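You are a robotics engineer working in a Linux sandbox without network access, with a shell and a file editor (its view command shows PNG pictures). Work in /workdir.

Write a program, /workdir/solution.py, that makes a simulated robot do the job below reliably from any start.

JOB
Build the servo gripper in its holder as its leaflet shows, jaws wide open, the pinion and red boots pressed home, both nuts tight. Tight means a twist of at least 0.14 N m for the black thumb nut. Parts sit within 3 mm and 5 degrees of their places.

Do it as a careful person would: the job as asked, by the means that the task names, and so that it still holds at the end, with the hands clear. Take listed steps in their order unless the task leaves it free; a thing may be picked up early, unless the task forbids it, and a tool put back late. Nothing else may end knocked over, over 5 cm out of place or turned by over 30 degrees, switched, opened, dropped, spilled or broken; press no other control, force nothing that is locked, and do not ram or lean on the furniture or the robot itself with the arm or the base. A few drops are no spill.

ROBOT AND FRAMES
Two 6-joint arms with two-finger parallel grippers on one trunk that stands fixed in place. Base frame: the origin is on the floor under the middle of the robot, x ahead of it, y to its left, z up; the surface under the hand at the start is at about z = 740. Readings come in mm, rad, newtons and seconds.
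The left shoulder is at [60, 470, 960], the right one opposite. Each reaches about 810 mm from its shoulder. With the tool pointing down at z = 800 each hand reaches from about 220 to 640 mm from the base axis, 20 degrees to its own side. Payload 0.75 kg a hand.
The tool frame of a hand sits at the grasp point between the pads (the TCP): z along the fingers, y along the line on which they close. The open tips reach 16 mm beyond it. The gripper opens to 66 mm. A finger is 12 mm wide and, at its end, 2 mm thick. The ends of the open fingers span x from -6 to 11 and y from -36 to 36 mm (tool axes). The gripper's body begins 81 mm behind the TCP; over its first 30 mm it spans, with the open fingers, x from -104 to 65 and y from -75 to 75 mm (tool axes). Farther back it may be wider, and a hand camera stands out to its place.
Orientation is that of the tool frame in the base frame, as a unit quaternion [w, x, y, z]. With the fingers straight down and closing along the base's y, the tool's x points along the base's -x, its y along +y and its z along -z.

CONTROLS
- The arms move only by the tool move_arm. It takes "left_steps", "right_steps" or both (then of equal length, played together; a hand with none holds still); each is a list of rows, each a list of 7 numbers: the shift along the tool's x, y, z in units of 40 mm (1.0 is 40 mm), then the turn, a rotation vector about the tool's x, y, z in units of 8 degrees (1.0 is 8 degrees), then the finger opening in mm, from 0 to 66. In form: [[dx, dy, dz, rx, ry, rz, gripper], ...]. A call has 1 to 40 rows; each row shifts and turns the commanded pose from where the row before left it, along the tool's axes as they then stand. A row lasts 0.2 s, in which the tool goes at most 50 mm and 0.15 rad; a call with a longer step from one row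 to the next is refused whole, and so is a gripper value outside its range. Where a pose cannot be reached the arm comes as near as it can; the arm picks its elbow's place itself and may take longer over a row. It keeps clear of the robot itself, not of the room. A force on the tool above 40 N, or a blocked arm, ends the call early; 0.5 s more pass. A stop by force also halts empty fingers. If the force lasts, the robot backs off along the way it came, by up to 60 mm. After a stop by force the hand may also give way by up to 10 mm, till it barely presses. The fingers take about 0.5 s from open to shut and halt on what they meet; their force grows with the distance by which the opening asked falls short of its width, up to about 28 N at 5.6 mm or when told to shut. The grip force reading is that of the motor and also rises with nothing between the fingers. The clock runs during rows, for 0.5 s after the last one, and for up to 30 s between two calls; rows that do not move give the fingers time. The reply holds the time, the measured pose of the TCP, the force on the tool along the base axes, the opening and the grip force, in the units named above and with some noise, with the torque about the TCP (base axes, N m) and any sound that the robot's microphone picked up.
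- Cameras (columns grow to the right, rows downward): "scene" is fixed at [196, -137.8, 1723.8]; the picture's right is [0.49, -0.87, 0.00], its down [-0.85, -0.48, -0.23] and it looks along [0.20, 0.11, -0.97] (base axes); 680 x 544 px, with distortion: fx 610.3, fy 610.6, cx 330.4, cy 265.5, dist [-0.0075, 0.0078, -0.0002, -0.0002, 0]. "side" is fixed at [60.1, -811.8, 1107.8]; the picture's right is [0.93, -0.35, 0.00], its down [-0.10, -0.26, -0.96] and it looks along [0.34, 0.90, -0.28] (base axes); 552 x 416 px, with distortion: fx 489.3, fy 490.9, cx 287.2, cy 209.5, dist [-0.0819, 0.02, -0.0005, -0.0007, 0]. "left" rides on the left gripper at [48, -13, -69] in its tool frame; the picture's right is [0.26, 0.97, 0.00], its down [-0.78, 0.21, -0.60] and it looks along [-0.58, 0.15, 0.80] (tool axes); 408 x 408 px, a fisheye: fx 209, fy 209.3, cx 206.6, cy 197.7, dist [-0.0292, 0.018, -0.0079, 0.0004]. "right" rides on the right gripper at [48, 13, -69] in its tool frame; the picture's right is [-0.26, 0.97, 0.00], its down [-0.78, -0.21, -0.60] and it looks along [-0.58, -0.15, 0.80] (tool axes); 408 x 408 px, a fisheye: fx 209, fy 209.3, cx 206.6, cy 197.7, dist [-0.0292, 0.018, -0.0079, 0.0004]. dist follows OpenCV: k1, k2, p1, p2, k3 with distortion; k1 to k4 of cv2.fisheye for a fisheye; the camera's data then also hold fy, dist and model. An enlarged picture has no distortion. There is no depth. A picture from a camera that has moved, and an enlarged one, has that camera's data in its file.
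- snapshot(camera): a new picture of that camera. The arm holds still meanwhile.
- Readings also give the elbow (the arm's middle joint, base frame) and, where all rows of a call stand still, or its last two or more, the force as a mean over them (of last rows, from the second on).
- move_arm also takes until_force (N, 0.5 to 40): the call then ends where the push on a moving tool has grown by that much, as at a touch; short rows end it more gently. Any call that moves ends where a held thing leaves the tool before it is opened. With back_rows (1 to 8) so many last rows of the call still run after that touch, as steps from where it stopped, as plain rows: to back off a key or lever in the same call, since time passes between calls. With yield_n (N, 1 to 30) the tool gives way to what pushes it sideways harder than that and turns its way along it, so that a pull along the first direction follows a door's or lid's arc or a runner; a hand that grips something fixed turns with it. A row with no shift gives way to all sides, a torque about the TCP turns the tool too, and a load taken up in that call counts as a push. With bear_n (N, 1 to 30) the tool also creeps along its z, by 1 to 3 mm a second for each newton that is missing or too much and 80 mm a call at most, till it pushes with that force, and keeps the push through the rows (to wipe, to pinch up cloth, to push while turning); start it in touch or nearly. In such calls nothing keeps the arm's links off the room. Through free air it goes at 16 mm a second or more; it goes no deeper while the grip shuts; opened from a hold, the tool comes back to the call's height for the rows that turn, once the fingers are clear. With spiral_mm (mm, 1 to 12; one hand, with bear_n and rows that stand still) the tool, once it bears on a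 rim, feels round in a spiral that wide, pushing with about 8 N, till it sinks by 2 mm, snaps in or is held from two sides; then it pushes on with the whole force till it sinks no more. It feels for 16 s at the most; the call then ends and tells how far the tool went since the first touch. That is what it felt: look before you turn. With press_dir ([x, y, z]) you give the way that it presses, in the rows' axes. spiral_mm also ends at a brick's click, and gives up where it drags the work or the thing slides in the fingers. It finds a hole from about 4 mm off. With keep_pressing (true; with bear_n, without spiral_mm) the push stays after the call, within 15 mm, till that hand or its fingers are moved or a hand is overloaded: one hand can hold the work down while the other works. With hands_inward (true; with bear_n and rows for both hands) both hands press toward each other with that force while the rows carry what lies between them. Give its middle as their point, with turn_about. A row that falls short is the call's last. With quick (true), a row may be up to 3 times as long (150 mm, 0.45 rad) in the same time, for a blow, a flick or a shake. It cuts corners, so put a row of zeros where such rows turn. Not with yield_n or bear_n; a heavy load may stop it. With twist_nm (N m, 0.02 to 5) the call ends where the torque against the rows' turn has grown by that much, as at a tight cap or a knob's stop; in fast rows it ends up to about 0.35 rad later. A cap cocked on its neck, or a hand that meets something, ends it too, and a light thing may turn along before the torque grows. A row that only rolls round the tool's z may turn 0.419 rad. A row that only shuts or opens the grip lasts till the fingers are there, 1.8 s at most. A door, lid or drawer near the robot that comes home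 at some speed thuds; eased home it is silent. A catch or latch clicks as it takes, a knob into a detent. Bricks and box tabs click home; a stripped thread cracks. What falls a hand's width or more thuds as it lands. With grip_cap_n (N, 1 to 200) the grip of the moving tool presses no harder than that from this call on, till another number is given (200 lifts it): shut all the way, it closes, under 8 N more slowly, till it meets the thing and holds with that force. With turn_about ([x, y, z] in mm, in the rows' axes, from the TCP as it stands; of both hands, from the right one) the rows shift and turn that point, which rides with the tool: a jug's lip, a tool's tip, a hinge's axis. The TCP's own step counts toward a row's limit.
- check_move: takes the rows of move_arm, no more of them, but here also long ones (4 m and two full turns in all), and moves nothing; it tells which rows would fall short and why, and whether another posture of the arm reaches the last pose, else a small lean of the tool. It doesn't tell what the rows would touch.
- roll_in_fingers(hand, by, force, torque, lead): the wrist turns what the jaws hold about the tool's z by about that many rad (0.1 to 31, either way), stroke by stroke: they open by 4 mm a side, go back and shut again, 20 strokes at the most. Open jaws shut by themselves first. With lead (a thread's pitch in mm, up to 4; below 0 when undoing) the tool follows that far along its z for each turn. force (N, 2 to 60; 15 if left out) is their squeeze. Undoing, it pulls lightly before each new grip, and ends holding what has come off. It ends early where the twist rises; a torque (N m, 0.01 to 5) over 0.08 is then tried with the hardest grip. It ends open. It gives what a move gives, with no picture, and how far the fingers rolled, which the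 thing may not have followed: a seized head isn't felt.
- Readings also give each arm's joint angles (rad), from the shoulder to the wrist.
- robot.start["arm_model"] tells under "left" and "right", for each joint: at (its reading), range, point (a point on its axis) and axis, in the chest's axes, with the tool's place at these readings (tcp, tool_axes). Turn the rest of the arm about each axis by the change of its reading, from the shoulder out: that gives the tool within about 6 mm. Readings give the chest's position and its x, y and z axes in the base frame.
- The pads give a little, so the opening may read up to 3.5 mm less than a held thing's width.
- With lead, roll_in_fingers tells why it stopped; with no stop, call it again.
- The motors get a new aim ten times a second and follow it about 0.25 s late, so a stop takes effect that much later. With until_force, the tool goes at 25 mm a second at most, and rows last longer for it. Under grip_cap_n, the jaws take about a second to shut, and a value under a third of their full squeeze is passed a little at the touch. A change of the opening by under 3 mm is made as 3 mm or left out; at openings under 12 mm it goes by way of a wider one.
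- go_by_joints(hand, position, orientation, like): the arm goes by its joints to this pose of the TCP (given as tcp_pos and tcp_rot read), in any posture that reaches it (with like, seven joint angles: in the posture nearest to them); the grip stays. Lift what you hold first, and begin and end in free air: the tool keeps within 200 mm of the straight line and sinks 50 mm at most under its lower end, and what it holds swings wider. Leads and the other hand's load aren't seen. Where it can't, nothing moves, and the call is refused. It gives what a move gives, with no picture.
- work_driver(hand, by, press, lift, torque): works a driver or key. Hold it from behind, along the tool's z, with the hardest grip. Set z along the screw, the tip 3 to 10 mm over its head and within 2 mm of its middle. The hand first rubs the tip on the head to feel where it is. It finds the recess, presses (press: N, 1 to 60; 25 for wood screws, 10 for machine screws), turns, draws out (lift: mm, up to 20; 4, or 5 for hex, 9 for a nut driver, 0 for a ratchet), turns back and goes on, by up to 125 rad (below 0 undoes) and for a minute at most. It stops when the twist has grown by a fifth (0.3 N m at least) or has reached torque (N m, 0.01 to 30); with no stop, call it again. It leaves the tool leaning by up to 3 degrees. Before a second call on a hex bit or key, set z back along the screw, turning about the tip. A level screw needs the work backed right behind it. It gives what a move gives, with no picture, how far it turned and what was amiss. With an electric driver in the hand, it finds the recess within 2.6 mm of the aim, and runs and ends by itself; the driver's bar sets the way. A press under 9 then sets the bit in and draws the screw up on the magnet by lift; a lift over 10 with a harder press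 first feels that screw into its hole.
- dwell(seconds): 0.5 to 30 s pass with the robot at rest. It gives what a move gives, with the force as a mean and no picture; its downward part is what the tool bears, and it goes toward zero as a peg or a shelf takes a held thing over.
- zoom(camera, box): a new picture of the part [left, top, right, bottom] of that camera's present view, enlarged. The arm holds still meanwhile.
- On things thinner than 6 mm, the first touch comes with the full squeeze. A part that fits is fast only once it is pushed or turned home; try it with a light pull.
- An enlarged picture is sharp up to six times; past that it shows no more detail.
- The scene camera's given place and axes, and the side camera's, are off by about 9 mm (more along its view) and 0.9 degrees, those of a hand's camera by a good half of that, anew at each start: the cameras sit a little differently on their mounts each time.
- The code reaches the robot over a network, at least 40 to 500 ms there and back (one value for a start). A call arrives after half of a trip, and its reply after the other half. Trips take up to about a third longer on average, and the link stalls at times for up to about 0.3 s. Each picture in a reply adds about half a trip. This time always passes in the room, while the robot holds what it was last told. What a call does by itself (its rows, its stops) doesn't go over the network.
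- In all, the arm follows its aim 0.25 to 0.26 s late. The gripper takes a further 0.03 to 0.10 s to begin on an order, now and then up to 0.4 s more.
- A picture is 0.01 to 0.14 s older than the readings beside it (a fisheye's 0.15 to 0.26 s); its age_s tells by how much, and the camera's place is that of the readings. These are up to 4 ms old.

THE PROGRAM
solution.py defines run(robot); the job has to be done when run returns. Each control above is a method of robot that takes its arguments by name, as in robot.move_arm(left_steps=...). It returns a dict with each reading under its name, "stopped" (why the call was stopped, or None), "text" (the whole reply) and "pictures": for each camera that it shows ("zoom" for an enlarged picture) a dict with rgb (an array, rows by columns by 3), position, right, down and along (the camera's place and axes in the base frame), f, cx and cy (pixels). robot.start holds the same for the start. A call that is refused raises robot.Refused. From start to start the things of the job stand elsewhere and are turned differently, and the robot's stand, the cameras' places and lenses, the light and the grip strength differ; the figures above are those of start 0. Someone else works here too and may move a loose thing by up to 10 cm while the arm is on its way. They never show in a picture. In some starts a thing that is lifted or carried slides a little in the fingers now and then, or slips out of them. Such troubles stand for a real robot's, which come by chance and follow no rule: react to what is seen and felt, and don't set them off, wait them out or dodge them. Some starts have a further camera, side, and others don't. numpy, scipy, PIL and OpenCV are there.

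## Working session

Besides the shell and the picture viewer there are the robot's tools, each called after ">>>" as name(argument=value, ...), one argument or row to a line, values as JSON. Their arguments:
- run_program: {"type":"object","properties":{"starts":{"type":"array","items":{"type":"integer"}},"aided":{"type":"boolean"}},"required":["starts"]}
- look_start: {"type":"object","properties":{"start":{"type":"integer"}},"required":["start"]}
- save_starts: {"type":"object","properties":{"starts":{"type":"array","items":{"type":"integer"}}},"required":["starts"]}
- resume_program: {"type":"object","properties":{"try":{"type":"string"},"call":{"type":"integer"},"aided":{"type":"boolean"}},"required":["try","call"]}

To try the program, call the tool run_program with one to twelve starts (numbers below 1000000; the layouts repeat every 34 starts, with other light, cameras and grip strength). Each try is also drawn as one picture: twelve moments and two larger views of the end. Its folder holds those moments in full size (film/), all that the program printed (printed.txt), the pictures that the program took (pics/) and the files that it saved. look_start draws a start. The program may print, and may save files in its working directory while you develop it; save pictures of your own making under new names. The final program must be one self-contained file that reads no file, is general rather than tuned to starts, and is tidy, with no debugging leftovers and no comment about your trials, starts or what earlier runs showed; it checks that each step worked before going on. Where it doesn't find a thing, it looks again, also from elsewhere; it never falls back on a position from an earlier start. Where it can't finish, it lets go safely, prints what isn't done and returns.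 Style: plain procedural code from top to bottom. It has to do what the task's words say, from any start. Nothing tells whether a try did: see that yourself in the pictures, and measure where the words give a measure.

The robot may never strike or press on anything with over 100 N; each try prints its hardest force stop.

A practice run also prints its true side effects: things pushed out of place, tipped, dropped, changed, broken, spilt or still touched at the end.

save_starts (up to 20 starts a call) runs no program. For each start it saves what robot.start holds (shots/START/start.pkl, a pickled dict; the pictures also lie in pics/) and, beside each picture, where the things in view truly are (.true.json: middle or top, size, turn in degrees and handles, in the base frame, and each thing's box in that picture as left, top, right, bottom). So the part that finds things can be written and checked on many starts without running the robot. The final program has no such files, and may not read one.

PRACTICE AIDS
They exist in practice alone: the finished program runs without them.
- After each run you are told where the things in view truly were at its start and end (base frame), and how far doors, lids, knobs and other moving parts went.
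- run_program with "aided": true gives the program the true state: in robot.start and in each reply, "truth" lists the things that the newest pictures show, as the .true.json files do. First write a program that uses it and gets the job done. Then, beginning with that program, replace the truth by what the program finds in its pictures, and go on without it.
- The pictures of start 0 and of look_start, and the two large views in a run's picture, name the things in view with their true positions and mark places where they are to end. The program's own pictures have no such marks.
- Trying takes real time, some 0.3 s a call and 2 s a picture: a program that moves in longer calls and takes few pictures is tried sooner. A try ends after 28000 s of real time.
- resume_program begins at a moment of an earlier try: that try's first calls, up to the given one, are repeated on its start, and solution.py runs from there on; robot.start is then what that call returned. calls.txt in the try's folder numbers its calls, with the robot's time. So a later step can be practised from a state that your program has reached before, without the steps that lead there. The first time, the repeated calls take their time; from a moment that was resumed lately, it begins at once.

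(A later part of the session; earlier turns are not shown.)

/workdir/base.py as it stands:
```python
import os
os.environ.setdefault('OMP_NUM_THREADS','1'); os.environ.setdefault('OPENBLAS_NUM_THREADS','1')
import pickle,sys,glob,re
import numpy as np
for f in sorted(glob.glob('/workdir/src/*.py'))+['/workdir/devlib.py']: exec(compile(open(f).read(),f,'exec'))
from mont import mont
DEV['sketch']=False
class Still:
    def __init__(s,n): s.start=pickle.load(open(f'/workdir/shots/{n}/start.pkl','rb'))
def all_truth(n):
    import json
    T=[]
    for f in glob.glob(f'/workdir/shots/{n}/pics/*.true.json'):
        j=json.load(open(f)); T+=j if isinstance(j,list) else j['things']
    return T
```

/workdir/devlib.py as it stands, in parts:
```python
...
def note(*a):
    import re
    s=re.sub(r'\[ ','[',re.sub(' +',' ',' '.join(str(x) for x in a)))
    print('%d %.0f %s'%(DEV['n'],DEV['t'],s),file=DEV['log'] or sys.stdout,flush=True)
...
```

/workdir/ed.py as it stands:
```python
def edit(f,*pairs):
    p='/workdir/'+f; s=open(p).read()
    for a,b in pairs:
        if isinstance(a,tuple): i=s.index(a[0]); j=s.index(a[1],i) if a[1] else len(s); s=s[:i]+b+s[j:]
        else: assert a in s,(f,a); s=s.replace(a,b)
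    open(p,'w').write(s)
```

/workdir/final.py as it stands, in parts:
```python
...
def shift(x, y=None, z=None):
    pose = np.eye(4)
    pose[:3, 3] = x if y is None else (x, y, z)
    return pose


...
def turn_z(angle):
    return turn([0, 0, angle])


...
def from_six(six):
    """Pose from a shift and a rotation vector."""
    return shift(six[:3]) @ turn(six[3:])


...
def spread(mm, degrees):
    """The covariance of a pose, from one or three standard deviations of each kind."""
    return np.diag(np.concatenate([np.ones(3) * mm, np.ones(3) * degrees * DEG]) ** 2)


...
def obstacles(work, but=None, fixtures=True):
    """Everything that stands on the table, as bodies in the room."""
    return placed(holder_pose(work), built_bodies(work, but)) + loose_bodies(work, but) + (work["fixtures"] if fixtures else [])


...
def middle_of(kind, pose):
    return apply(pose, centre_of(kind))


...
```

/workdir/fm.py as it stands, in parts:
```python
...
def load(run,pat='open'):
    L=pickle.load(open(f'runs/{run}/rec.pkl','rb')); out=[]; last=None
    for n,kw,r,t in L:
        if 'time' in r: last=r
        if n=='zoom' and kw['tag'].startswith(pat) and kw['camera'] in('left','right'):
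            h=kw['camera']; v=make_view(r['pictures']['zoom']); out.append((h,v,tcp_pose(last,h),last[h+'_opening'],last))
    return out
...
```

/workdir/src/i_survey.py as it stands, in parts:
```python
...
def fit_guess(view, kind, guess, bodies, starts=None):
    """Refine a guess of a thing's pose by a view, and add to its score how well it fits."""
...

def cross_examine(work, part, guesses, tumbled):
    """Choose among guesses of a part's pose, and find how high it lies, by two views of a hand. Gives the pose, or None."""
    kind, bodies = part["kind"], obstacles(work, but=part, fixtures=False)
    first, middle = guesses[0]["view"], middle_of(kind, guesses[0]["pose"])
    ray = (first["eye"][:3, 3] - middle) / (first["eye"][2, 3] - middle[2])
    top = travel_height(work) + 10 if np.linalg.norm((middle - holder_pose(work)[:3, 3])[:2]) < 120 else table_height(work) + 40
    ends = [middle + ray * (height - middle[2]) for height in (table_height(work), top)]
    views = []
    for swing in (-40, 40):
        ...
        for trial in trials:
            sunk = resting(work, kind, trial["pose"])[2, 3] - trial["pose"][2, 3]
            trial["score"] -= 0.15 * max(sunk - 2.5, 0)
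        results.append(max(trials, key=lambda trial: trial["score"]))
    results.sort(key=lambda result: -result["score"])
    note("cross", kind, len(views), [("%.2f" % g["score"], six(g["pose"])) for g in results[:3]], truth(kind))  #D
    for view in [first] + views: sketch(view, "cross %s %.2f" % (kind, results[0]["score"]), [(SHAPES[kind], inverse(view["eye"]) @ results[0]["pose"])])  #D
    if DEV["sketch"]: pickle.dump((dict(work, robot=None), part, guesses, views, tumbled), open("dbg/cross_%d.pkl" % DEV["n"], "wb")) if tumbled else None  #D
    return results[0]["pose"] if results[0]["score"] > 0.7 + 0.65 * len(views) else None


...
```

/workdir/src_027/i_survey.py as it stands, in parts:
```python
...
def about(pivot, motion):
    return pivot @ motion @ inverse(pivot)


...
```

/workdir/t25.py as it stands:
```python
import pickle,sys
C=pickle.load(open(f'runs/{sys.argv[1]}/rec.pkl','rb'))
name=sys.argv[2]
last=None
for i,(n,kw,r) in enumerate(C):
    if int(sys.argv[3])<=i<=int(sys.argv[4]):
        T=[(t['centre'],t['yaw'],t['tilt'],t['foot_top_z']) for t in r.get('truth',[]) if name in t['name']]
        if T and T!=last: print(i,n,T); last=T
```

```bash
cd /workdir && cat devlib.py | head -120; cat dev_solution.py; cat build.py; grep -nE "cross|examine|gripped|FAILED|SLIPPED|STEP|plan |in hand" runs/031_start16/log.txt | tail -60 | cut -c1-260
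```

```text
# development helpers, exec'd into the program's namespace
import pickle,os,json,sys,traceback,time as _time
DEV={'log':None,'t':0,'n':0,'calls':[],'truth':[],'sk':0,'sketch':True}
UNKNOWNS['side']=slice(55,55)
_known=known
def known(work,name,estimate=None): return np.zeros(6) if name=='side' else _known(work,name,estimate)
np.set_printoptions(suppress=True,linewidth=200,precision=2)
NAMES={'gripper housing':'holder','guide plate':'plate','gripper cover':'cover','gripper servo':'servo','rack jaw':'rack','pinion':'pinion','black thumb nut':'nut','finger boot':'boot'}
def note(*a):
    import re
    s=re.sub(r'\[ ','[',re.sub(' +',' ',' '.join(str(x) for x in a)))
    print('%d %.0f %s'%(DEV['n'],DEV['t'],s),file=DEV['log'] or sys.stdout,flush=True)
def six(T):
    x=to_six(T); x[3:]/=DEG; return x.round(1)
def describe(g):
    T=g['pose']; return 'at %s z %s x %s'%(apply(T,TIP).round(),T[:3,2].round(2),T[:3,0].round(2))
def true_pose(n,ce,yaw):
    T=shift(ce[0],ce[1],740)@turn_z(yaw*DEG)
    if n=='rack': T=T@shift(25.5,-6.4,0)
    if n=='boot': T=T@shift(0,0,9.4)@turn_y(-np.pi/2)@shift(0,0,-12)
    return T
def draw(view,bodies,screens=(),scale=1,col=(255,255,0),im=None):
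    if im is None: im=cv2.resize((255*(view['rgb'][...,::-1]/255)**.7).astype(np.uint8),None,fx=scale,fy=scale,interpolation=cv2.INTER_CUBIC)
    e=seen_edges(view,bodies,screens,most=1000) if bodies else []
    if len(e):
        px,n=edge_pixels(view,e)
        for u in px: cv2.circle(im,tuple(int(x) for x in np.round(((u+.5)*scale-.5)*16)),9,col,-1,cv2.LINE_AA,4)
    return im
def sketch(view,tag,bodies=(),screens=()):
    if not DEV['sketch']: return
    os.makedirs('dbg',exist_ok=True); im=draw(view,bodies,screens,1.25); DEV['sk']+=1
    cv2.putText(im,'%d %s'%(DEV['n'],tag),(3,14),0,.5,(255,255,255),1); cv2.imwrite('dbg/%04d_%03d_%s.jpg'%(DEV['n'],DEV['sk']%1000,tag.replace(' ','_')),im)
def truth(kind):
    return [(t['centre'],t['yaw'],t['tilt'],t['foot_top_z']) for t in DEV['truth'] if NAMES.get(t['name'])==kind]
def peek(work,tag,point=None,size=45):
    """pictures for my own eyes"""
    p=apply(holder_pose(work),[0,0,65]) if point is None else point
    for cam in('side',):
        if cam in work['lenses']: sketch(take_view(work,cam,p+size*np.vstack([np.eye(3),-np.eye(3)]),0),'peek '+tag)
class Recorder:
    def __init__(s,robot): s.r=robot; s.start=robot.start; s.Refused=robot.Refused; DEV['truth']=robot.start.get('truth',[]); DEV['log']=open('log.txt','w'); DEV['calls'].append(('start',{},s.slim(robot.start)))
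    def slim(s,r): return dict(r,pictures={k:{a:b for a,b in p.items() if a!='rgb'} for k,p in (r.get('pictures') or {}).items()})
    def __getattr__(s,name):
        def call(**kw):
            r=getattr(s.r,name)(**kw); DEV['n']+=1; DEV['t']=r.get('time',DEV['t']); DEV['truth']=r.get('truth',DEV['truth'])
            DEV['calls'].append((name,kw,s.slim(r))); DEV['last']=r
            extra=[l for l in r['text'].split('\n') if not l.startswith(('stops so far','left_','right_','chest','time','left joints','right joints'))] if 'time' in r else []
            if extra: note('TEXT',' / '.join(extra)[:260])
            return r
        return call
def checkpoint(work,tag):
    note('CHECKPOINT',tag,'cpu %.0f'%_time.process_time()); work['time']=DEV['t']; pickle.dump({k:v for k,v in work.items() if k!='robot'},open('state_%d.pkl'%DEV['n'],'wb'))
def dev_run(robot,body):
    rec=Recorder(robot)
    try: body(rec)
    except Exception: note(traceback.format_exc()); raise
    finally: note('END cpu %.0f'%_time.process_time()); pickle.dump(DEV['calls'],open('rec.pkl','wb'))
def survey_truth(work,T):
    t=[t for t in T if t['name']=='gripper housing'][0]
    work['estimate'][:4]=[*t['centre'][:2],740,t['yaw']*DEG]; work['doubt'][:4,:4]=np.diag([16,16,4,.0005])
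    seen=set()
    for t in T:
        k=NAMES.get(t['name']); key=(k,tuple(t['centre']))
        if k and k!='holder' and key not in seen: seen.add(key); work['parts'].append(dict(kind=k,state='loose',failed=[],pose=true_pose(k,t['centre'],t['yaw'])))
    hx,hy=work['estimate'][:2]
    a=np.array([[hx+168,y,740] for y in(hy-260,hy+260)]+[[hx+256,y,z] for y in(hy-260,hy+260) for z in(740,1010)])
    work['fixtures']=[(make_shape([{'corners':a,'edges':segment(a[0],a[1])}]),np.eye(4))]

def check_survey(work,T):
    for p in work['parts']:
        if p['state']!='loose': continue
        if p['pose'] is None: note('SURVEY',p['kind'],'MISSING'); continue
        c=[true_pose(p['kind'],t['centre'],t['yaw']) for t in T if NAMES.get(t['name'])==p['kind']]
        if not c: continue
        m=centre_of(p['kind']); t=min(c,key=lambda t:np.linalg.norm(apply(t,m)-apply(p['pose'],m)))
        note('SURVEY',p['kind'],(apply(p['pose'],m)-apply(t,m)).round(1),round(wrap(yaw_of(p['pose']@inverse(t)),2*np.pi/(1 if p['kind']=='boot' else SYMMETRY[p['kind']]))/DEG,1))

def resumed(robot,folder,n):
    work=pickle.load(open('/workdir/runs/%s/state_%d.pkl'%(folder,n),'rb')); work['robot']=robot; DEV['n']=n; work.setdefault('heard','')
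    for a in work['arms'].values(): take_readings(a,robot.start)
    return work
def begin(robot):
    """fresh start, or the checkpoint whose readings match"""
    import glob
    DEV['sketch']=True
    if robot.start['time']>0.5:
        for f in sorted(glob.glob('/workdir/runs/*/state_*.pkl'),reverse=True):
            w=pickle.load(open(f,'rb'))
            if all(np.abs(np.delete(robot.start[h+'_joint angles'],2)-w['arms'][h]['joints']).max()<.05 for h in HANDS) and f.split('/')[-2].split('_')[1]==os.getcwd().split('_')[-1] and abs(w.get('time',robot.start['time'])-robot.start['time'])<3:
                note('RESUMED',f); return resumed(robot,f.split('/')[-2],int(f.split('_')[-1][:-4]))
        raise Exception('no checkpoint')
    work=start_work(robot)
    work['parts']=[dict(kind=k,state='loose',failed=[],pose=None) for k,_ in STEPS]
    T=list(robot.start['truth'])
    note('HOLDER',find_holder(work),known(work,'holder'),truth('holder'))
    T+=DEV['truth']
    for a in work['arms'].values(): calibrate(work,a)
    survey(work); check_survey(work,T+DEV['truth'])
    checkpoint(work,'surveyed')
    return work
import sys; sys.path.insert(0,'/workdir')
from base import *
import base
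def run(robot):
    DEV['sketch']=True
    dev_run(robot,base.run)
"""src/*.py -> final.py (no development lines)"""
import glob,re,sys
parts=[]
for f in sorted(glob.glob('/workdir/src/*.py')):
    s=''.join(l for l in open(f) if not l.rstrip().endswith('#D'))
    parts.append(s.strip('\n'))
s='\n\n\n'.join(parts)+'\n'
open('/workdir/final.py','w').write(s)
compile(s,'final.py','exec')
for w in ('note(','sketch(','peek(','truth','DEV','pickle','open(','checkpoint'):
    for i,l in enumerate(s.split('\n')):
        if re.search(r'(?<![\w_])'+re.escape(w),l): print('LEFT',i+1,l)
print(len(s.split('\n')),'lines; over 120:',sum(len(l)>120 for l in s.split('\n')))
855:936 1619 plan nut part 0.0 seat 0.2 direct 2.5 best 2.5 left build at [0. 0. 12.] z [0.77 0. -0.64] x [0.64 0. 0.77] None
856:936 1619 plan nut part 0.5 seat 0.2 direct inf best 11.7 right move at [2. 0. 12.] z [0.94 0. 0.34] x [0.34 0. -0.94] (1, array([353.7, -156.5, 749.7, -90.7, 52.4, 90.7]))
865:945 1638 gripped 20.5 21.4 [([333.0, 2.0, 751.0], 151.0, 90, [738.0, 763.0]), ([567.0, -47.0, 818.0], -118.0, 148, [804.0, 833.0])]
867:947 1640 in hand found 0.28 n 81 [0.4 -0.4 -0.5 0.3 -2.4 0.4]
868:948 1640 in hand found 0.39 n 79 [0.1 -0.3 0.1 -0.1 -2. -0.1]
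869:951 1649 in hand found 0.26 n 79 [0.5 0.1 -0.9 0.3 0.1 0.4]
870:952 1649 in hand found 0.35 n 79 [-0.3 0. 0.6 0.1 0.4 0.1]
873:955 1652 in hand found 0.24 n 79 [0.1 0.2 -0.5 -0.3 0.3 -0.5]
874:956 1652 in hand found 0.38 n 79 [0.4 -0. -1. 0.2 -0.8 0.3]
884:966 1667 in hand found 0.25 n 79 [0.1 0. -0.3 0.1 -1.3 0.1]
885:967 1667 in hand found 0.34 n 79 [-0.2 0.1 0.3 -0.2 -1.7 -0.2]
892:977 1679 STEP nut [([502.0, -55.0, 820.0], 44.0, 0, [812.0, 828.0]), ([568.0, -47.0, 818.0], -118.0, 149, [804.0, 833.0])] [([535.0, -55.0, 778.0], -90.0, 0, [744.0, 813.0])]
898:982 1687 plan boot part 0.0 seat 0.4 direct 3.7 best 3.7 right build at [0. 0. 15.] z [-0.94 0. -0.34] x [0.34 0. -0.94] None
899:982 1687 plan boot part 0.3 seat 0.4 direct 6.1 best 6.1 right build at [0. 0. 15.] z [0.91 0. -0.42] x [0.42 0. 0.91] None
911:993 1709 gripped 17.8 22.5 [([609.0, -259.0, 749.0], -62.0, 90, [740.0, 759.0]), ([386.0, -84.0, 749.0], -38.0, 90, [740.0, 759.0])]
913:995 1711 in hand found 0.56 n 69 [0. -2.1 0.3 -0.3 -0.3 -0.4]
914:998 1719 in hand found 0.56 n 137 [2. -0.1 0.9 0. 10.2 0.1]
918:1002 1723 in hand found 0.56 n 137 [0. 0.1 -0.1 -0. -0. -0. ]
926:1012 1737 in hand found 0.56 n 136 [-0. -0. 0.1 0.1 -0. -0. ]
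934:1022 1752 in hand found 0.56 n 137 [-0.2 -0. -0.2 0.1 -0.1 -0.3]
944:1034 1769 in hand found 0.55 n 138 [-0.2 0. -0.3 -0. -0.2 -0. ]
952:1044 1783 in hand found 0.57 n 138 [-0.6 0. -0.5 -0. -0.5 0. ]
961:1055 1798 in hand found 0.55 n 138 [-0. -0. 0.1 -0. -0. 0.1]
971:1067 1815 in hand found 0.56 n 138 [-0.1 0. -0.1 0.1 -0.1 -0.1]
979:1077 1829 in hand found 0.57 n 136 [-0.8 0. -0.2 -0. -0.6 0.1]
987:1087 1844 in hand found 0.57 n 136 [-0.7 -0. -0.1 0.2 -0.4 -0.3]
997:1099 1861 in hand found 0.58 n 137 [-0. -0. -0. -0. -0. 0.1]
1005:1109 1875 in hand found 0.59 n 138 [-0.1 0. -0. -0.1 -0.1 0.3]
1007:1110 1875 BUILD FAILED boot held [([609.0, -259.0, 749.0], -62.0, 90, [740.0, 759.0]), ([540.0, -93.0, 857.0], -91.0, 171, [844.0, 870.0])]
1008:1116 1889 in hand found 0.59 n 138 [0. 0. -0. -0. -0. 0.1]
1020:1131 1909 examine nut True [('1.41', array([586.7, -28.9, 755.9, -19.2, 118.9, 15.1])), ('1.36', array([588.2, -31.5, 756.1, -45.8, 113. , 25.4])), ('1.35', array([600.2, -21.6, 757.6, 153.6, 63.8, -34.4]))]
1022:1135 1922 cross nut 2 [('2.46', array([563.6, -42.7, 812.6, -19.1, 120.4, 11.7])), ('2.39', array([572.2, -38.1, 820.4, 154.4, 59.4, -28.5])), ('2.39', array([573.4, -41.2, 801.5, -12.1, -11.5, 7.1]))] [([502.0, -54.0, 820.0], 44.0, 0, [812.0, 828.0]), ([
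1026:1138 1928 plan boot part 0.0 seat 0.6 direct 3.1 best 3.1 right build at [0. 0. 15.] z [0.91 0. -0.42] x [-0.42 0. -0.91] None
1027:1138 1928 plan boot part 0.3 seat 0.6 direct 6.0 best 6.0 right build at [0. 0. 15.] z [-0.91 0. -0.42] x [-0.42 0. 0.91] None
1043:1148 1950 PICK FAILED boot [([609.0, -259.0, 749.0], -62.0, 90, [740.0, 759.0]), ([331.0, 1.0, 749.0], 179.0, 90, [740.0, 759.0])]
1048:1154 1959 examine boot True [('1.94', array([320. , -4.1, 749.5, 70.9, 67. , 71. ])), ('1.90', array([320.1, -2. , 749.2, 127.1, -0.8, 126.8])), ('1.87', array([320.1, -2. , 749.2, 0.6, 90.3, -0.5]))]
1050:1158 1972 cross boot 2 [('3.78', array([320.1, -1.6, 748.3, -126.1, 1.4, -128. ])), ('3.75', array([320.1, -1.6, 748.3, 1. , 89.2, 0.3])), ('3.61', array([320.6, -4.1, 746.4, 69.7, 68.2, 69.3]))] [([609.0, -259.0, 749.0], -62.0, 90, [740.0, 759.0]), ([331
1054:1161 1979 plan boot part 0.0 seat 0.6 direct 5.5 best 5.5 right build at [0. 0. 15.] z [-0.94 0. -0.34] x [-0.34 0. 0.94] None
1055:1161 1979 plan boot part 0.3 seat 0.6 direct 6.0 best 6.0 right build at [0. 0. 15.] z [0.91 0. -0.42] x [0.42 0. 0.91] None
1064:1170 2000 gripped 18.0 22.5 [([609.0, -259.0, 749.0], -62.0, 90, [740.0, 759.0]), ([331.0, 1.0, 749.0], 96.0, 90, [740.0, 759.0])]
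1066:1172 2002 in hand found 0.58 n 109 [0.1 -2.1 0.1 -0.2 -0.3 -0.3]
1067:1176 2015 in hand found 0.58 n 110 [0. -0. 1.2 -0.2 -6.5 0.2]
1071:1180 2019 in hand found 0.59 n 110 [0. 0. -0. 0.1 0.1 0. ]
1073:1181 2019 BUILD FAILED boot held [([609.0, -259.0, 749.0], -62.0, 90, [740.0, 759.0]), ([537.0, -87.0, 864.0], -89.0, 7, [851.0, 877.0])]
1074:1187 2033 in hand found 0.63 n 110 [-0.3 -0. -0.7 0.1 6.8 -0. ]
1089:1203 2050 plan boot part 0.0 seat 0.6 direct 3.1 best 3.1 right build at [0. 0. 15.] z [0.91 0. -0.42] x [0.42 0. 0.91] None
1090:1203 2050 plan boot part 0.3 seat 0.6 direct 6.1 best 6.1 right build at [0. 0. 15.] z [0.91 0. -0.42] x [0.42 0. 0.91] None
1099:1213 2073 gripped 18.2 22.5 [([609.0, -259.0, 749.0], -62.0, 90, [740.0, 759.0]), ([334.0, 3.0, 749.0], 64.0, 90, [740.0, 759.0])]
1101:1215 2075 in hand found 0.61 n 109 [-0.6 -2.2 0.4 -0.2 1.2 -0. ]
1102:1218 2083 in hand found 0.60 n 108 [-1.2 -0.1 0.8 -0. -3.9 -0.2]
1106:1222 2086 in hand found 0.58 n 106 [0. 0. -0.1 0.1 -0.1 0.1]
1116:1232 2100 in hand found 0.61 n 121 [0.1 2.2 -0.2 -1.5 0.2 -0.5]
1137:1261 2144 STEP boot [([609.0, -259.0, 749.0], -62.0, 90, [740.0, 759.0]), ([537.0, -95.0, 831.0], -88.0, 0, [819.0, 843.0])] [([535.0, -55.0, 778.0], -90.0, 0, [744.0, 813.0])]
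1145:1267 2151 plan boot part 0.3 seat 1.6 direct 6.2 best 6.2 right build at [0. 0. 15.] z [-0.91 0. -0.42] x [-0.42 0. 0.91] None
1154:1276 2171 gripped 18.0 22.5 [([610.0, -258.0, 749.0], -146.0, 90, [740.0, 759.0]), ([537.0, -95.0, 831.0], -88.0, 0, [819.0, 843.0])]
1156:1278 2173 in hand found 0.60 n 106 [1. -2.2 -0.1 -0.1 -0.2 -0.2]
1157:1281 2181 in hand found 0.62 n 105 [0. -0. -0.1 0. 1.1 0.1]
1161:1285 2184 in hand found 0.61 n 106 [0. 0. -0. -0. -0. 0.]
1170:1294 2197 in hand found 0.60 n 118 [-0. 2.2 0. -0.5 -0.1 -0.2]
1191:1322 2236 STEP boot [([536.0, -14.0, 831.0], -90.0, 0, [819.0, 843.0]), ([536.0, -94.0, 831.0], -89.0, 0, [819.0, 843.0])] [([535.0, -55.0, 778.0], -90.0, 0, [744.0, 813.0])]
```

```bash
cd /workdir && grep -nE "(cross|examine|SURVEY|part) boot" runs/031_start16/log.txt | head -30 | cut -c1-420; grep -h "gripped .* 22.5" runs/029_start*/log.txt | cut -c1-40 | head -30
```

```text
48:50 80 examine boot False [('2.03', array([392.9, -75.1, 751.2, 61.3, -73.7, 61.5])), ('1.80', array([388.5, -98.4, 751.4, -77.1, -64.1, -76.8])), ('1.63', array([379.8, -85.1, 748.9, 122. , -11.6, 122. ]))]
49:51 80 examine boot False [('1.88', array([616.2, -268.7, 750.1, -48. , -80.1, -48.2])), ('1.51', array([605. , -247.8, 750.1, 89.7, -53.6, 89.4])), ('1.32', array([622.3, -253. , 749.2, 22.1, -88. , 22. ]))]
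51:55 105 cross boot 2 [('4.15', array([393. , -74.7, 748.8, 61.8, -74.3, 61.8])), ('3.29', array([389.7, -97.6, 748.6, -75.1, -63.2, -79.2])), ('2.64', array([382.5, -81.6, 745.5, 123.3, -12.4, 121.3]))] [([609.0, -259.0, 749.0], -62.0, 90, [740.0, 759.0]), ([390.0, -86.0, 749.0], 79.0, 90, [740.0, 759.0])]
53:57 110 examine boot False [('1.88', array([616.2, -268.7, 750.1, -48. , -80.1, -48.2])), ('1.52', array([605. , -247.8, 750.1, 89.7, -53.6, 89.4])), ('1.32', array([622.1, -253. , 749.6, 22.1, -88.1, 21.9]))]
54:61 119 cross boot 2 [('3.66', array([617.4, -268.8, 748.6, -47.3, -80. , -48.7])), ('2.72', array([605.5, -248.2, 748.2, 90.7, -54.4, 89. ])), ('2.27', array([624.4, -251.6, 745.5, 26.5, -86.4, 20.5]))] [([609.0, -259.0, 749.0], -62.0, 90, [740.0, 759.0]), ([390.0, -86.0, 749.0], 79.0, 90, [740.0, 759.0])]
67:61 119 SURVEY boot [0.8 -0.5 -0.4] 0.8
68:61 119 SURVEY boot [2.8 0.8 -0.4] 0.3
213:218 404 examine boot True [('1.37', array([391.9, -82.2, 744.2, 20.6, -4.9, -91.8])), ('1.34', array([377.8, -83.7, 750. , 69.5, 68.1, 71.6])), ('1.34', array([389.4, -84.7, 738.8, -0.5, -2.6, 88.6]))]
214:222 415 cross boot 2 [('3.16', array([389.8, -96.1, 748.1, -67.7, 69.8, 69.7])), ('3.16', array([389.8, -96.2, 748.3, -70.4, -68.1, -69.3])), ('3.07', array([389.7, -79.8, 733.6, 8.6, -7.3, 88.7]))] [([609.0, -259.0, 749.0], -62.0, 90, [740.0, 759.0]), ([388.0, -84.0, 749.0], -42.0, 90, [740.0, 759.0])]
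266:278 496 part boot True [-0.6 -2.5 0. 0. 0. -0.6]
902:984 1697 part boot True [-0.1 3. 0. 0. 0. 0.8]
904:985 1697 part boot True [-0. -2.2 0. 0. 0. 0. ]
910:991 1704 part boot True [-0.1 -0.2 0. 0. 0. -0.1]
1014:1124 1899 part boot True [-2.3 -1.6 0. 0. 0. -0.7]
1018:1130 1909 part boot True [-0.7 -0.3 0. 0. 0. -0. ]
1030:1140 1940 part boot True [0.2 0.2 0. 0. 0. 0.1]
1048:1154 1959 examine boot True [('1.94', array([320. , -4.1, 749.5, 70.9, 67. , 71. ])), ('1.90', array([320.1, -2. , 749.2, 127.1, -0.8, 126.8])), ('1.87', array([320.1, -2. , 749.2, 0.6, 90.3, -0.5]))]
1050:1158 1972 cross boot 2 [('3.78', array([320.1, -1.6, 748.3, -126.1, 1.4, -128. ])), ('3.75', array([320.1, -1.6, 748.3, 1. , 89.2, 0.3])), ('3.61', array([320.6, -4.1, 746.4, 69.7, 68.2, 69.3]))] [([609.0, -259.0, 749.0], -62.0, 90, [740.0, 759.0]), ([331.0, 1.0, 749.0], 179.0, 90, [740.0, 759.0])]
1058:1163 1991 part boot True [0. 0.3 0. 0. 0. -0. ]
1063:1168 1996 part boot True [0. 0. 0. 0. 0. -0.1]
1080:1195 2044 part boot True [-1. 0.7 0. 0. 0. 0.4]
1085:1201 2050 part boot True [0.2 -0.2 0. 0. 0. 0.1]
1093:1205 2062 part boot True [-0.1 0.6 0. 0. 0. -0.1]
1098:1210 2067 part boot True [-0.1 -0.1 0. 0. 0. 0.1]
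1148:1269 2161 part boot True [-0.4 -1.8 0. 0. 0. -0. ]
1153:1274 2166 part boot True [0. -0. 0. 0. 0. 0.1]
734 1165 gripped 18.2 22.5 [([265.0, -53
826 1302 gripped 18.2 22.5 [([485.0, 4.0
730 1130 gripped 18.3 22.5 [([571.0, -25
794 1216 gripped 17.8 22.5 [([571.0, -25
824 1264 gripped 18.3 22.5 [([336.0, 4.0
730 1208 gripped 18.2 22.5 [([343.0, -13
791 1301 gripped 18.2 22.5 [([343.0, -13
756 1356 gripped 18.0 22.5 [([393.0, -23
817 1445 gripped 18.1 22.5 [([486.0, -95
812 1417 gripped 18.0 22.5 [([609.0, -25
872 1508 gripped 18.0 22.5 [([608.0, -25
1136 1689 gripped 18.0 22.5 [([564.0, -1
1225 1803 gripped 18.7 22.5 [([334.0, 3.
1706 2039 gripped 18.4 22.5 [([570.0, -1
1765 2114 gripped 18.2 22.5 [([571.0, -1
1794 2153 gripped 18.4 22.5 [([383.0, -4
909 1564 gripped 18.2 22.5 [([459.0, 128
967 1650 gripped 18.5 22.5 [([459.0, 128
670 1081 gripped 18.8 22.5 [([335.0, 6.0
729 1148 gripped 18.2 22.5 [([485.0, 112
846 1478 gripped 18.2 22.5 [([512.0, -13
927 1644 gripped 18.2 22.5 [([512.0, -13
989 1738 gripped 17.9 22.5 [([512.0, -13
1022 1794 gripped 18.2 22.5 [([329.0, 6.
808 1538 gripped 18.6 22.5 [([304.0, -42
867 1636 gripped 18.3 22.5 [([535.0, -93
774 1416 gripped 18.4 22.5 [([289.0, 6.0
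810 1486 gripped 18.1 22.5 [([289.0, 6.0
873 1588 gripped 18.5 22.5 [([289.0, 5.0
913 1672 gripped 18.4 22.5 [([375.0, -31
```

```bash
cd /workdir && cat t67.py; echo ------; cat t69.py; echo -----; cat t70.py; ls runs/031_start16/dbg/*.pkl; ls runs/03*/dbg/cross*.pkl | wc -l
```

```text
# re-run the tumbled recognition on stored views
import base
from base import *
DEV['log']=open('/dev/null','w')
kinds=sys.argv[1].split(','); part_of,parts=(int(sys.argv[2]),int(sys.argv[3])) if len(sys.argv)>2 else (0,1)
F=sorted(glob.glob('runs/031_*/dbg/cross_*.pkl')+glob.glob('runs/03[3-9]_*/dbg/cross_*.pkl'))
k=0
for f in F:
    n=int(re.findall(r'cross_(\d+)',f)[0]); log=[l for l in open(f.split('dbg')[0]+'log.txt') if l.startswith('%d '%n) and ' cross ' in l][0]
    kind=log.split()[3]
    if kind not in kinds: continue
    k+=1
    if k%parts!=part_of: continue
    work,part,guesses,views,tumbled=pickle.load(open(f,'rb'))
    C=pickle.load(open(f.split('dbg')[0]+'rec.pkl','rb')); DEV['truth']=C[n][2]['truth']+C[n-2][2].get('truth',[])+C[n-4][2].get('truth',[])
    first=guesses[0]['view']; middle=middle_of(kind,guesses[0]['pose'])
    for p in work['parts']:
        if p['kind']==kind and p['pose'] is None: part=p
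    queue=[first]+views
    base.close_view=lambda *a: queue.pop(0); base.make_room=lambda *a: None; base.go_and_look=lambda *a: 'left' if queue else None
    ray=(first['eye'][:3,3]-middle)/(first['eye'][2,3]-middle[2]); m=middle+ray*(748-middle[2])
    G=examine(work,'scene',kind,m,True)
    if not G: print(f[5:],kind,'no guesses'); continue
    old=re.findall(r"\('([\d.]+)', array\(\[([^\]]*)\]",log)[0]; oldT=from_six(np.array(eval(old[1]))*[1,1,1,DEG,DEG,DEG])
    pose=cross_examine(work,part,G,True)
    def err(T):
        if T is None: return 'None'
        c=middle_of(kind,T); t=min(truth(kind),key=lambda t:np.linalg.norm(t[0]-c),default=None)
        return 'no truth' if t is None else 'd %4.1f tilt %3.0f/%3d'%(np.linalg.norm(t[0]-c),np.degrees(np.arccos(np.clip(T[2,2],-1,1))),t[2])
    print(f[9:].replace('/dbg/cross',''),kind,'old',err(oldT),old[0],'| new',err(pose),flush=True)
------
from base import *
import time
print({k:len(v) for k,v in GRASPS.items()})
for f,kind,k in (('031_start12/state_448','rack',4),('031_start3/state_500','rack',4)):
    work=pickle.load(open('runs/%s.pkl'%f,'rb')); work['failed']=[]
    part=[p for p in work['parts'] if p['kind']==kind and p['state']=='loose'][0]
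    t0=time.time(); plan(work,part,holder_pose(work)@STEPS[k][1]); print(time.time()-t0)
for f,n in(('031_start16',388),('031_start16',303),('031_start2',203),('031_start16',730),('031_start17',504)):
    work,part,guesses,views,tumbled=pickle.load(open('runs/%s/dbg/cross_%d.pkl'%(f,n),'rb')); work['failed']=[]
    l=[l for l in open('runs/%s/log.txt'%f) if l.startswith('%d '%n) and ' cross ' in l][0]; old=re.findall(r"\('([\d.]+)', array\(\[([^\]]*)\]",l)[0]; T=from_six(np.array(eval(old[1]))*[1,1,1,DEG,DEG,DEG])
    part=[p for p in work['parts'] if p['kind']==part['kind'] and p['pose'] is None][0]
    part['pose']=T if part['kind']!='nut' else resting(work,'nut',shift(T[:3,3])@turn_x(np.pi))
    seat=[s for k,s in STEPS if k==part['kind']][-1]
    for _ in range(3):
        t0=time.time(); r=plan(work,part,holder_pose(work)@seat)
        if r is None or r[3] is None: break
        part['pose']=r[3]
    print(time.time()-t0)
work=pickle.load(open('runs/031_start12/state_448.pkl','rb')); work['failed']=[]
part=[p for p in work['parts'] if p['kind']=='rack' and p['state']=='loose'][0]; print(part['pose'].round(2))
c=pick_costs(work,part); H=list(itertools.product(work['arms'].values(),GRASPS['rack']))
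ok=[(round(g['pose'][2,2],2),round(x,1),g['use'],describe(g)) for x,(a,g) in zip(c,H) if x<30]; print(*sorted(ok)[:6],sep='\n')
-----
from base import *
f,n='031_start16',730
work,part,guesses,views,tumbled=pickle.load(open('runs/%s/dbg/cross_%d.pkl'%(f,n),'rb')); work['failed']=[]
part=[p for p in work['parts'] if p['kind']==part['kind'] and p['pose'] is None][0]
H=list(itertools.product(work['arms'].values(),GRASPS['nut']))
for t in(180,105,90,55,0):
    part['pose']=resting(work,'nut',shift(330,0,750)@turn_y(t*DEG))
    c=np.min([hold_costs(work,part,about(shift(330,0,0),turn_z(a*DEG))@part['pose'],APPROACH_GAP,('build','move')) for a in range(0,360,30)],axis=0)
    print(t,sorted({(int(round(np.degrees(np.arccos(-g['pose'][2,2])))),g['use'][0],round(g['width']),'+' if g['pose'][2,0]>0 else '-') for x,(a,g) in zip(c,H) if x<30}))
runs/031_start16/dbg/cross_1135.pkl
runs/031_start16/dbg/cross_1158.pkl
runs/031_start16/dbg/cross_216.pkl
runs/031_start16/dbg/cross_222.pkl
runs/031_start16/dbg/cross_303.pkl
runs/031_start16/dbg/cross_314.pkl
runs/031_start16/dbg/cross_325.pkl
runs/031_start16/dbg/cross_388.pkl
runs/031_start16/dbg/cross_419.pkl
runs/031_start16/dbg/cross_451.pkl
runs/031_start16/dbg/cross_595.pkl
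runs/031_start16/dbg/cross_667.pkl
runs/031_start16/dbg/cross_694.pkl
runs/031_start16/dbg/cross_730.pkl
runs/031_start16/dbg/cross_811.pkl
runs/031_start16/dbg/cross_87.pkl
103
```

```bash
cd /workdir && cat > e1.py <<'EOF'
from ed import edit
edit('src/i_survey.py',
('''def cross_examine(work, part, guesses, tumbled):''',
'''def best_quarter_turn(kind, pose, views, bodies):
    """A part may look much the same from its other end or side, so each quarter turn of its pose has its say."""
    trials = []
    for quarter in range(4):
        turned = about(shift(middle_of(kind, pose)), turn_z(quarter * np.pi / 2)) @ pose
        trial = {"pose": turned, "doubt": spread(1.5, 3), "score": 0.1 * (quarter == 0)}
        for view in views:
            trial = fit_guess(view, kind, trial, bodies)
        trials.append(trial)
    note("quarters", kind, ["%.2f" % trial["score"] for trial in trials])  #D
    best = max(trials, key=lambda trial: trial["score"])
    return pose if best is trials[0] else best["pose"]


def cross_examine(work, part, guesses, tumbled):'''),
('''    return results[0]["pose"] if results[0]["score"] > 0.7 + 0.65 * len(views) else None
''','''    if results[0]["score"] < 0.7 + 0.65 * len(views):
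        return None
    return best_quarter_turn(kind, results[0]["pose"], [*views, first], bodies)
'''))
EOF
python3 e1.py; cat > t71.py <<'EOF'
# quarter turns on stored views
import base
from base import *
F=sorted(glob.glob('runs/031_*/dbg/cross_*.pkl'))
for f in F:
    n=int(re.findall(r'cross_(\d+)',f)[0]); log=[l for l in open(f.split('dbg')[0]+'log.txt') if l.startswith('%d '%n) and ' cross ' in l][0]
    kind=log.split()[3]
    work,part,guesses,views,tumbled=pickle.load(open(f,'rb'))
    old=re.findall(r"\('([\d.]+)', array\(\[([^\]]*)\]",log)[0]; T=from_six(np.array(eval(old[1]))*[1,1,1,DEG,DEG,DEG])
    if float(old[0])<2: continue
    for p in work['parts']:
        if p['kind']==kind and p['pose'] is None: part=p
    print(f[9:].replace('/dbg/cross',''),old[0],end=' ')
    best_quarter_turn(kind,T,[*views,guesses[0]['view']],obstacles(work,but=part,fixtures=False))
EOF
timeout 550 python3 t71.py
```

```text
start0_181.pkl 3.40 0 0 quarters pinion ['2.93', '0.57', '1.06', '0.97']
start0_192.pkl 3.30 0 0 quarters pinion ['2.92', '0.58', '1.08', '0.98']
start0_280.pkl 3.48 0 0 quarters rack ['2.77', '0.14', '0.28', '0.12']
start0_476.pkl 3.37 0 0 quarters nut ['2.53', '2.43', '2.42', '2.42']
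start0_493.pkl 3.36 0 0 quarters nut ['2.52', '2.41', '2.40', '2.41']
start0_511.pkl 3.32 0 0 quarters nut ['2.49', '2.38', '2.37', '2.38']
start0_527.pkl 3.32 0 0 quarters nut ['2.48', '2.38', '2.39', '2.39']
start0_543.pkl 3.26 0 0 quarters nut ['2.42', '2.32', '2.33', '2.34']
start0_560.pkl 3.34 0 0 quarters nut ['2.52', '2.42', '2.40', '2.42']
start0_576.pkl 3.37 0 0 quarters nut ['2.54', '2.44', '2.45', '2.44']
start0_593.pkl 3.35 0 0 quarters nut ['2.51', '2.40', '2.40', '2.40']
start1_152.pkl 3.66 0 0 quarters plate ['3.01', '0.83', '2.89', '0.85']
start1_173.pkl 3.86 0 0 quarters plate ['3.05', '0.79', '2.95', '0.76']
start1_249.pkl 3.49 0 0 quarters pinion ['2.85', '2.75', '2.75', '2.71']
start1_384.pkl 3.43 0 0 quarters rack ['2.72', '0.21', '0.34', '0.60']
start1_475.pkl 4.52 0 0 quarters cover ['3.71', '0.90', '3.61', '0.90']
start1_547.pkl 3.06 0 0 quarters nut ['1.53', '2.55', '1.99', '1.17']
start1_690.pkl 3.98 0 0 quarters boot ['3.16', '1.78', '2.17', '1.88']
start1_790.pkl 3.68 0 0 quarters boot ['3.11', '1.28', '1.54', '1.36']
start1_88.pkl 3.02 0 0 quarters servo ['2.78', '0.46', '1.74', '0.47']
start10_155.pkl 2.85 0 0 quarters plate ['3.08', '0.74', '1.26', '0.65']
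start10_235.pkl 3.85 0 0 quarters pinion ['3.20', '0.66', '0.67', '0.78']
start10_311.pkl 3.39 0 0 quarters rack ['2.75', '0.59', '0.52', '0.50']
start10_629.pkl 3.62 0 0 quarters boot ['2.50', '1.61', '2.02', '1.21']
start12_120.pkl 3.76 0 0 quarters servo ['2.38', '0.97', '1.23', '1.26']
start12_269.pkl 3.29 0 0 quarters pinion ['2.85', '1.27', '1.30', '0.84']
start12_372.pkl 2.96 0 0 quarters rack ['2.66', '0.23', '0.71', '0.47']
start12_378.pkl 3.57 0 0 quarters nut ['2.83', '2.72', '2.72', '2.73']
start12_95.pkl 2.90 0 0 quarters nut ['2.27', '0.86', '0.74', '1.07']
start16_1135.pkl 2.46 0 0 quarters nut ['1.41', '0.79', '0.93', '0.61']
start16_1158.pkl 3.78 0 0 quarters boot ['2.95', '1.77', '2.64', '2.04']
start16_216.pkl 3.18 0 0 quarters plate ['3.00', '0.50', '1.38', '0.75']
start16_222.pkl 3.16 0 0 quarters boot ['3.13', '1.86', '2.67', '2.09']
start16_303.pkl 2.26 0 0 quarters pinion ['2.02', '0.97', '0.86', '0.71']
start16_314.pkl 2.28 0 0 quarters pinion ['2.01', '0.99', '0.78', '0.45']
start16_325.pkl 2.24 0 0 quarters pinion ['2.13', '0.89', '0.69', '0.70']
start16_388.pkl 3.35 0 0 quarters pinion ['2.92', '0.42', '0.72', '1.06']
start16_419.pkl 3.43 0 0 quarters pinion ['2.96', '0.50', '0.79', '0.97']
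start16_451.pkl 3.31 0 0 quarters pinion ['2.84', '0.82', '0.83', '0.86']
start16_595.pkl 4.53 0 0 quarters cover ['3.46', '0.88', '3.35', '0.89']
start16_667.pkl 3.81 0 0 quarters nut ['2.97', '1.01', '1.48', '1.02']
start16_694.pkl 3.08 0 0 quarters nut ['2.24', '2.11', '2.11', '2.14']
start16_730.pkl 2.93 0 0 quarters nut ['2.09', '1.95', '1.92', '1.99']
start16_811.pkl 3.41 0 0 quarters nut ['2.69', '1.03', '1.04', '0.96']
start16_87.pkl 2.94 0 0 quarters servo ['2.44', '0.86', '1.29', '1.19']
start17_129.pkl 3.83 0 0 quarters plate ['3.00', '0.65', '2.89', '0.64']
start17_135.pkl 3.46 0 0 quarters rack ['2.86', '0.54', '0.52', '0.48']
start17_200.pkl 3.14 0 0 quarters pinion ['1.78', '0.63', '0.86', '0.76']
start17_292.pkl 3.05 0 0 quarters rack ['2.61', '0.24', '0.32', '0.33']
start17_504.pkl 3.12 0 0 quarters nut ['2.14', '2.06', '2.06', '2.06']
start17_637.pkl 3.33 0 0 quarters nut ['2.52', '2.36', '2.38', '2.34']
start17_768.pkl 2.47 0 0 quarters nut ['1.38', '1.28', '1.22', '0.96']
start17_778.pkl 2.41 0 0 quarters nut ['1.84', '0.70', '1.00', '1.30']
start17_804.pkl 3.75 0 0 quarters nut ['2.88', '0.92', '1.24', '1.07']
start17_901.pkl 4.09 0 0 quarters boot ['3.23', '1.55', '2.09', '1.81']
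start19_256.pkl 3.32 0 0 quarters rack ['2.70', '0.17', '0.33', '0.26']
start2_203.pkl 2.53 0 0 quarters pinion ['1.39', '0.56', '0.90', '0.76']
start2_88.pkl 3.47 0 0 quarters servo ['2.90', '0.46', '2.14', '0.48']
start3_246.pkl 2.65 0 0 quarters pinion ['2.55', '0.85', '0.79', '0.87']
start3_283.pkl 2.29 0 0 quarters pinion ['1.98', '0.92', '0.92', '0.81']
start3_316.pkl 3.17 0 0 quarters pinion ['2.98', '0.87', '0.77', '0.93']
start3_347.pkl 3.25 0 0 quarters pinion ['3.11', '1.05', '0.79', '0.82']
start3_440.pkl 2.92 0 0 quarters rack ['3.07', '0.81', '0.97', '0.97']
start3_465.pkl 3.87 0 0 quarters rack ['3.13', '0.56', '0.73', '0.35']
start3_84.pkl 3.75 0 0 quarters servo ['2.78', '0.39', '2.16', '0.34']
start5_212.pkl 2.31 0 0 quarters pinion ['1.89', '1.11', '1.06', '0.94']
start5_341.pkl 3.37 0 0 quarters rack ['2.60', '0.39', '0.26', '0.14']
start8_86.pkl 3.27 0 0 quarters servo ['2.48', '0.92', '1.09', '1.40']
start9_1001.pkl 3.23 0 0 quarters boot ['2.48', '1.32', '2.35', '1.82']
start9_646.pkl 2.02 0 0 quarters nut ['1.28', '0.35', '0.46', '0.42']
```

```bash
cd /workdir && cat mont.py | head -20; ls runs/031_start16/dbg | grep -E "^(0055|0222|0278|098[45]|099[158]|1002)"; python3 t25.py 031_start16 boot 50 1000 | cut -c1-150 | awk '{k=$0; sub(/^[0-9]+ +[0-9.]+/,"",k); if(k!=p)print; p=k}' | head -40
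```

```text
import sys, cv2, numpy as np
def mont(ims, cols, out, w=None):
    ims=[cv2.imread(i) if isinstance(i,str) else i for i in ims]
    if w: ims=[cv2.resize(i,(w,int(round(i.shape[0]*w/i.shape[1]))),interpolation=cv2.INTER_AREA if w<i.shape[1] else cv2.INTER_CUBIC) for i in ims]
    H=max(i.shape[0] for i in ims); W=max(i.shape[1] for i in ims)
    rows=(len(ims)+cols-1)//cols
    o=np.zeros((rows*H,cols*W,3),np.uint8)
    for k,i in enumerate(ims):
        o[k//cols*H:k//cols*H+i.shape[0],k%cols*W:k%cols*W+i.shape[1]]=i
    cv2.imwrite(out,o)
if __name__=='__main__':
    mont(sys.argv[4:],int(sys.argv[2]),sys.argv[1],int(sys.argv[3]))
0055_034_cross_boot_4.15.jpg
0055_035_cross_boot_4.15.jpg
0055_036_cross_boot_4.15.jpg
0222_092_cross_boot_3.16.jpg
0222_093_cross_boot_3.16.jpg
0222_094_cross_boot_3.16.jpg
0278_109_refine.jpg
0984_360_refine.jpg
0985_361_refine.jpg
0991_362_refine.jpg
0995_363_in_hand.jpg
0998_364_in_hand.jpg
1002_367_in_hand.jpg
50 zoom [([609.0, -259.0, 749.0], -62.0, 90, [740.0, 759.0]), ([390.0, -86.0, 749.0], 79.0, 90, [740.0, 759.0])]
204 move_arm [([609.0, -259.0, 749.0], -62.0, 90, [740.0, 759.0]), ([388.0, -84.0, 749.0], -42.0, 90, [740.0, 759.0])]
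230 move_arm [([609.0, -259.0, 749.0], -62.0, 90, [740.0, 759.0]), ([388.0, -84.0, 749.0], -82.0, 90, [740.0, 759.0])]
231 move_arm [([609.0, -259.0, 749.0], -62.0, 90, [740.0, 759.0]), ([388.0, -84.0, 749.0], 89.0, 90, [740.0, 759.0])]
992 move_arm [([609.0, -259.0, 749.0], -62.0, 90, [740.0, 759.0]), ([386.0, -84.0, 749.0], -38.0, 90, [740.0, 759.0])]
994 move_arm [([609.0, -259.0, 749.0], -62.0, 90, [740.0, 759.0]), ([386.0, -83.0, 775.0], -59.0, 90, [765.0, 784.0])]
995 zoom [([609.0, -259.0, 749.0], -62.0, 90, [740.0, 759.0]), ([386.0, -83.0, 775.0], -60.0, 90, [765.0, 784.0])]
996 move_arm [([609.0, -259.0, 749.0], -62.0, 90, [740.0, 759.0]), ([386.0, -84.0, 866.0], -61.0, 90, [856.0, 875.0])]
997 move_arm [([609.0, -259.0, 749.0], -62.0, 90, [740.0, 759.0]), ([532.0, -94.0, 873.0], -90.0, 177, [860.0, 885.0])]
1000 zoom [([609.0, -259.0, 749.0], -62.0, 90, [740.0, 759.0]), ([532.0, -94.0, 872.0], -90.0, 177, [860.0, 885.0])]
```

```bash
cd /workdir && D=runs/031_start16/dbg; python3 mont.py v/a.png 4 380 $D/0055_03[456]* $D/0222_09[234]* $D/0984* $D/0991* $D/0995* $D/0998* $D/1002_367*
```

```text
(no output)
```

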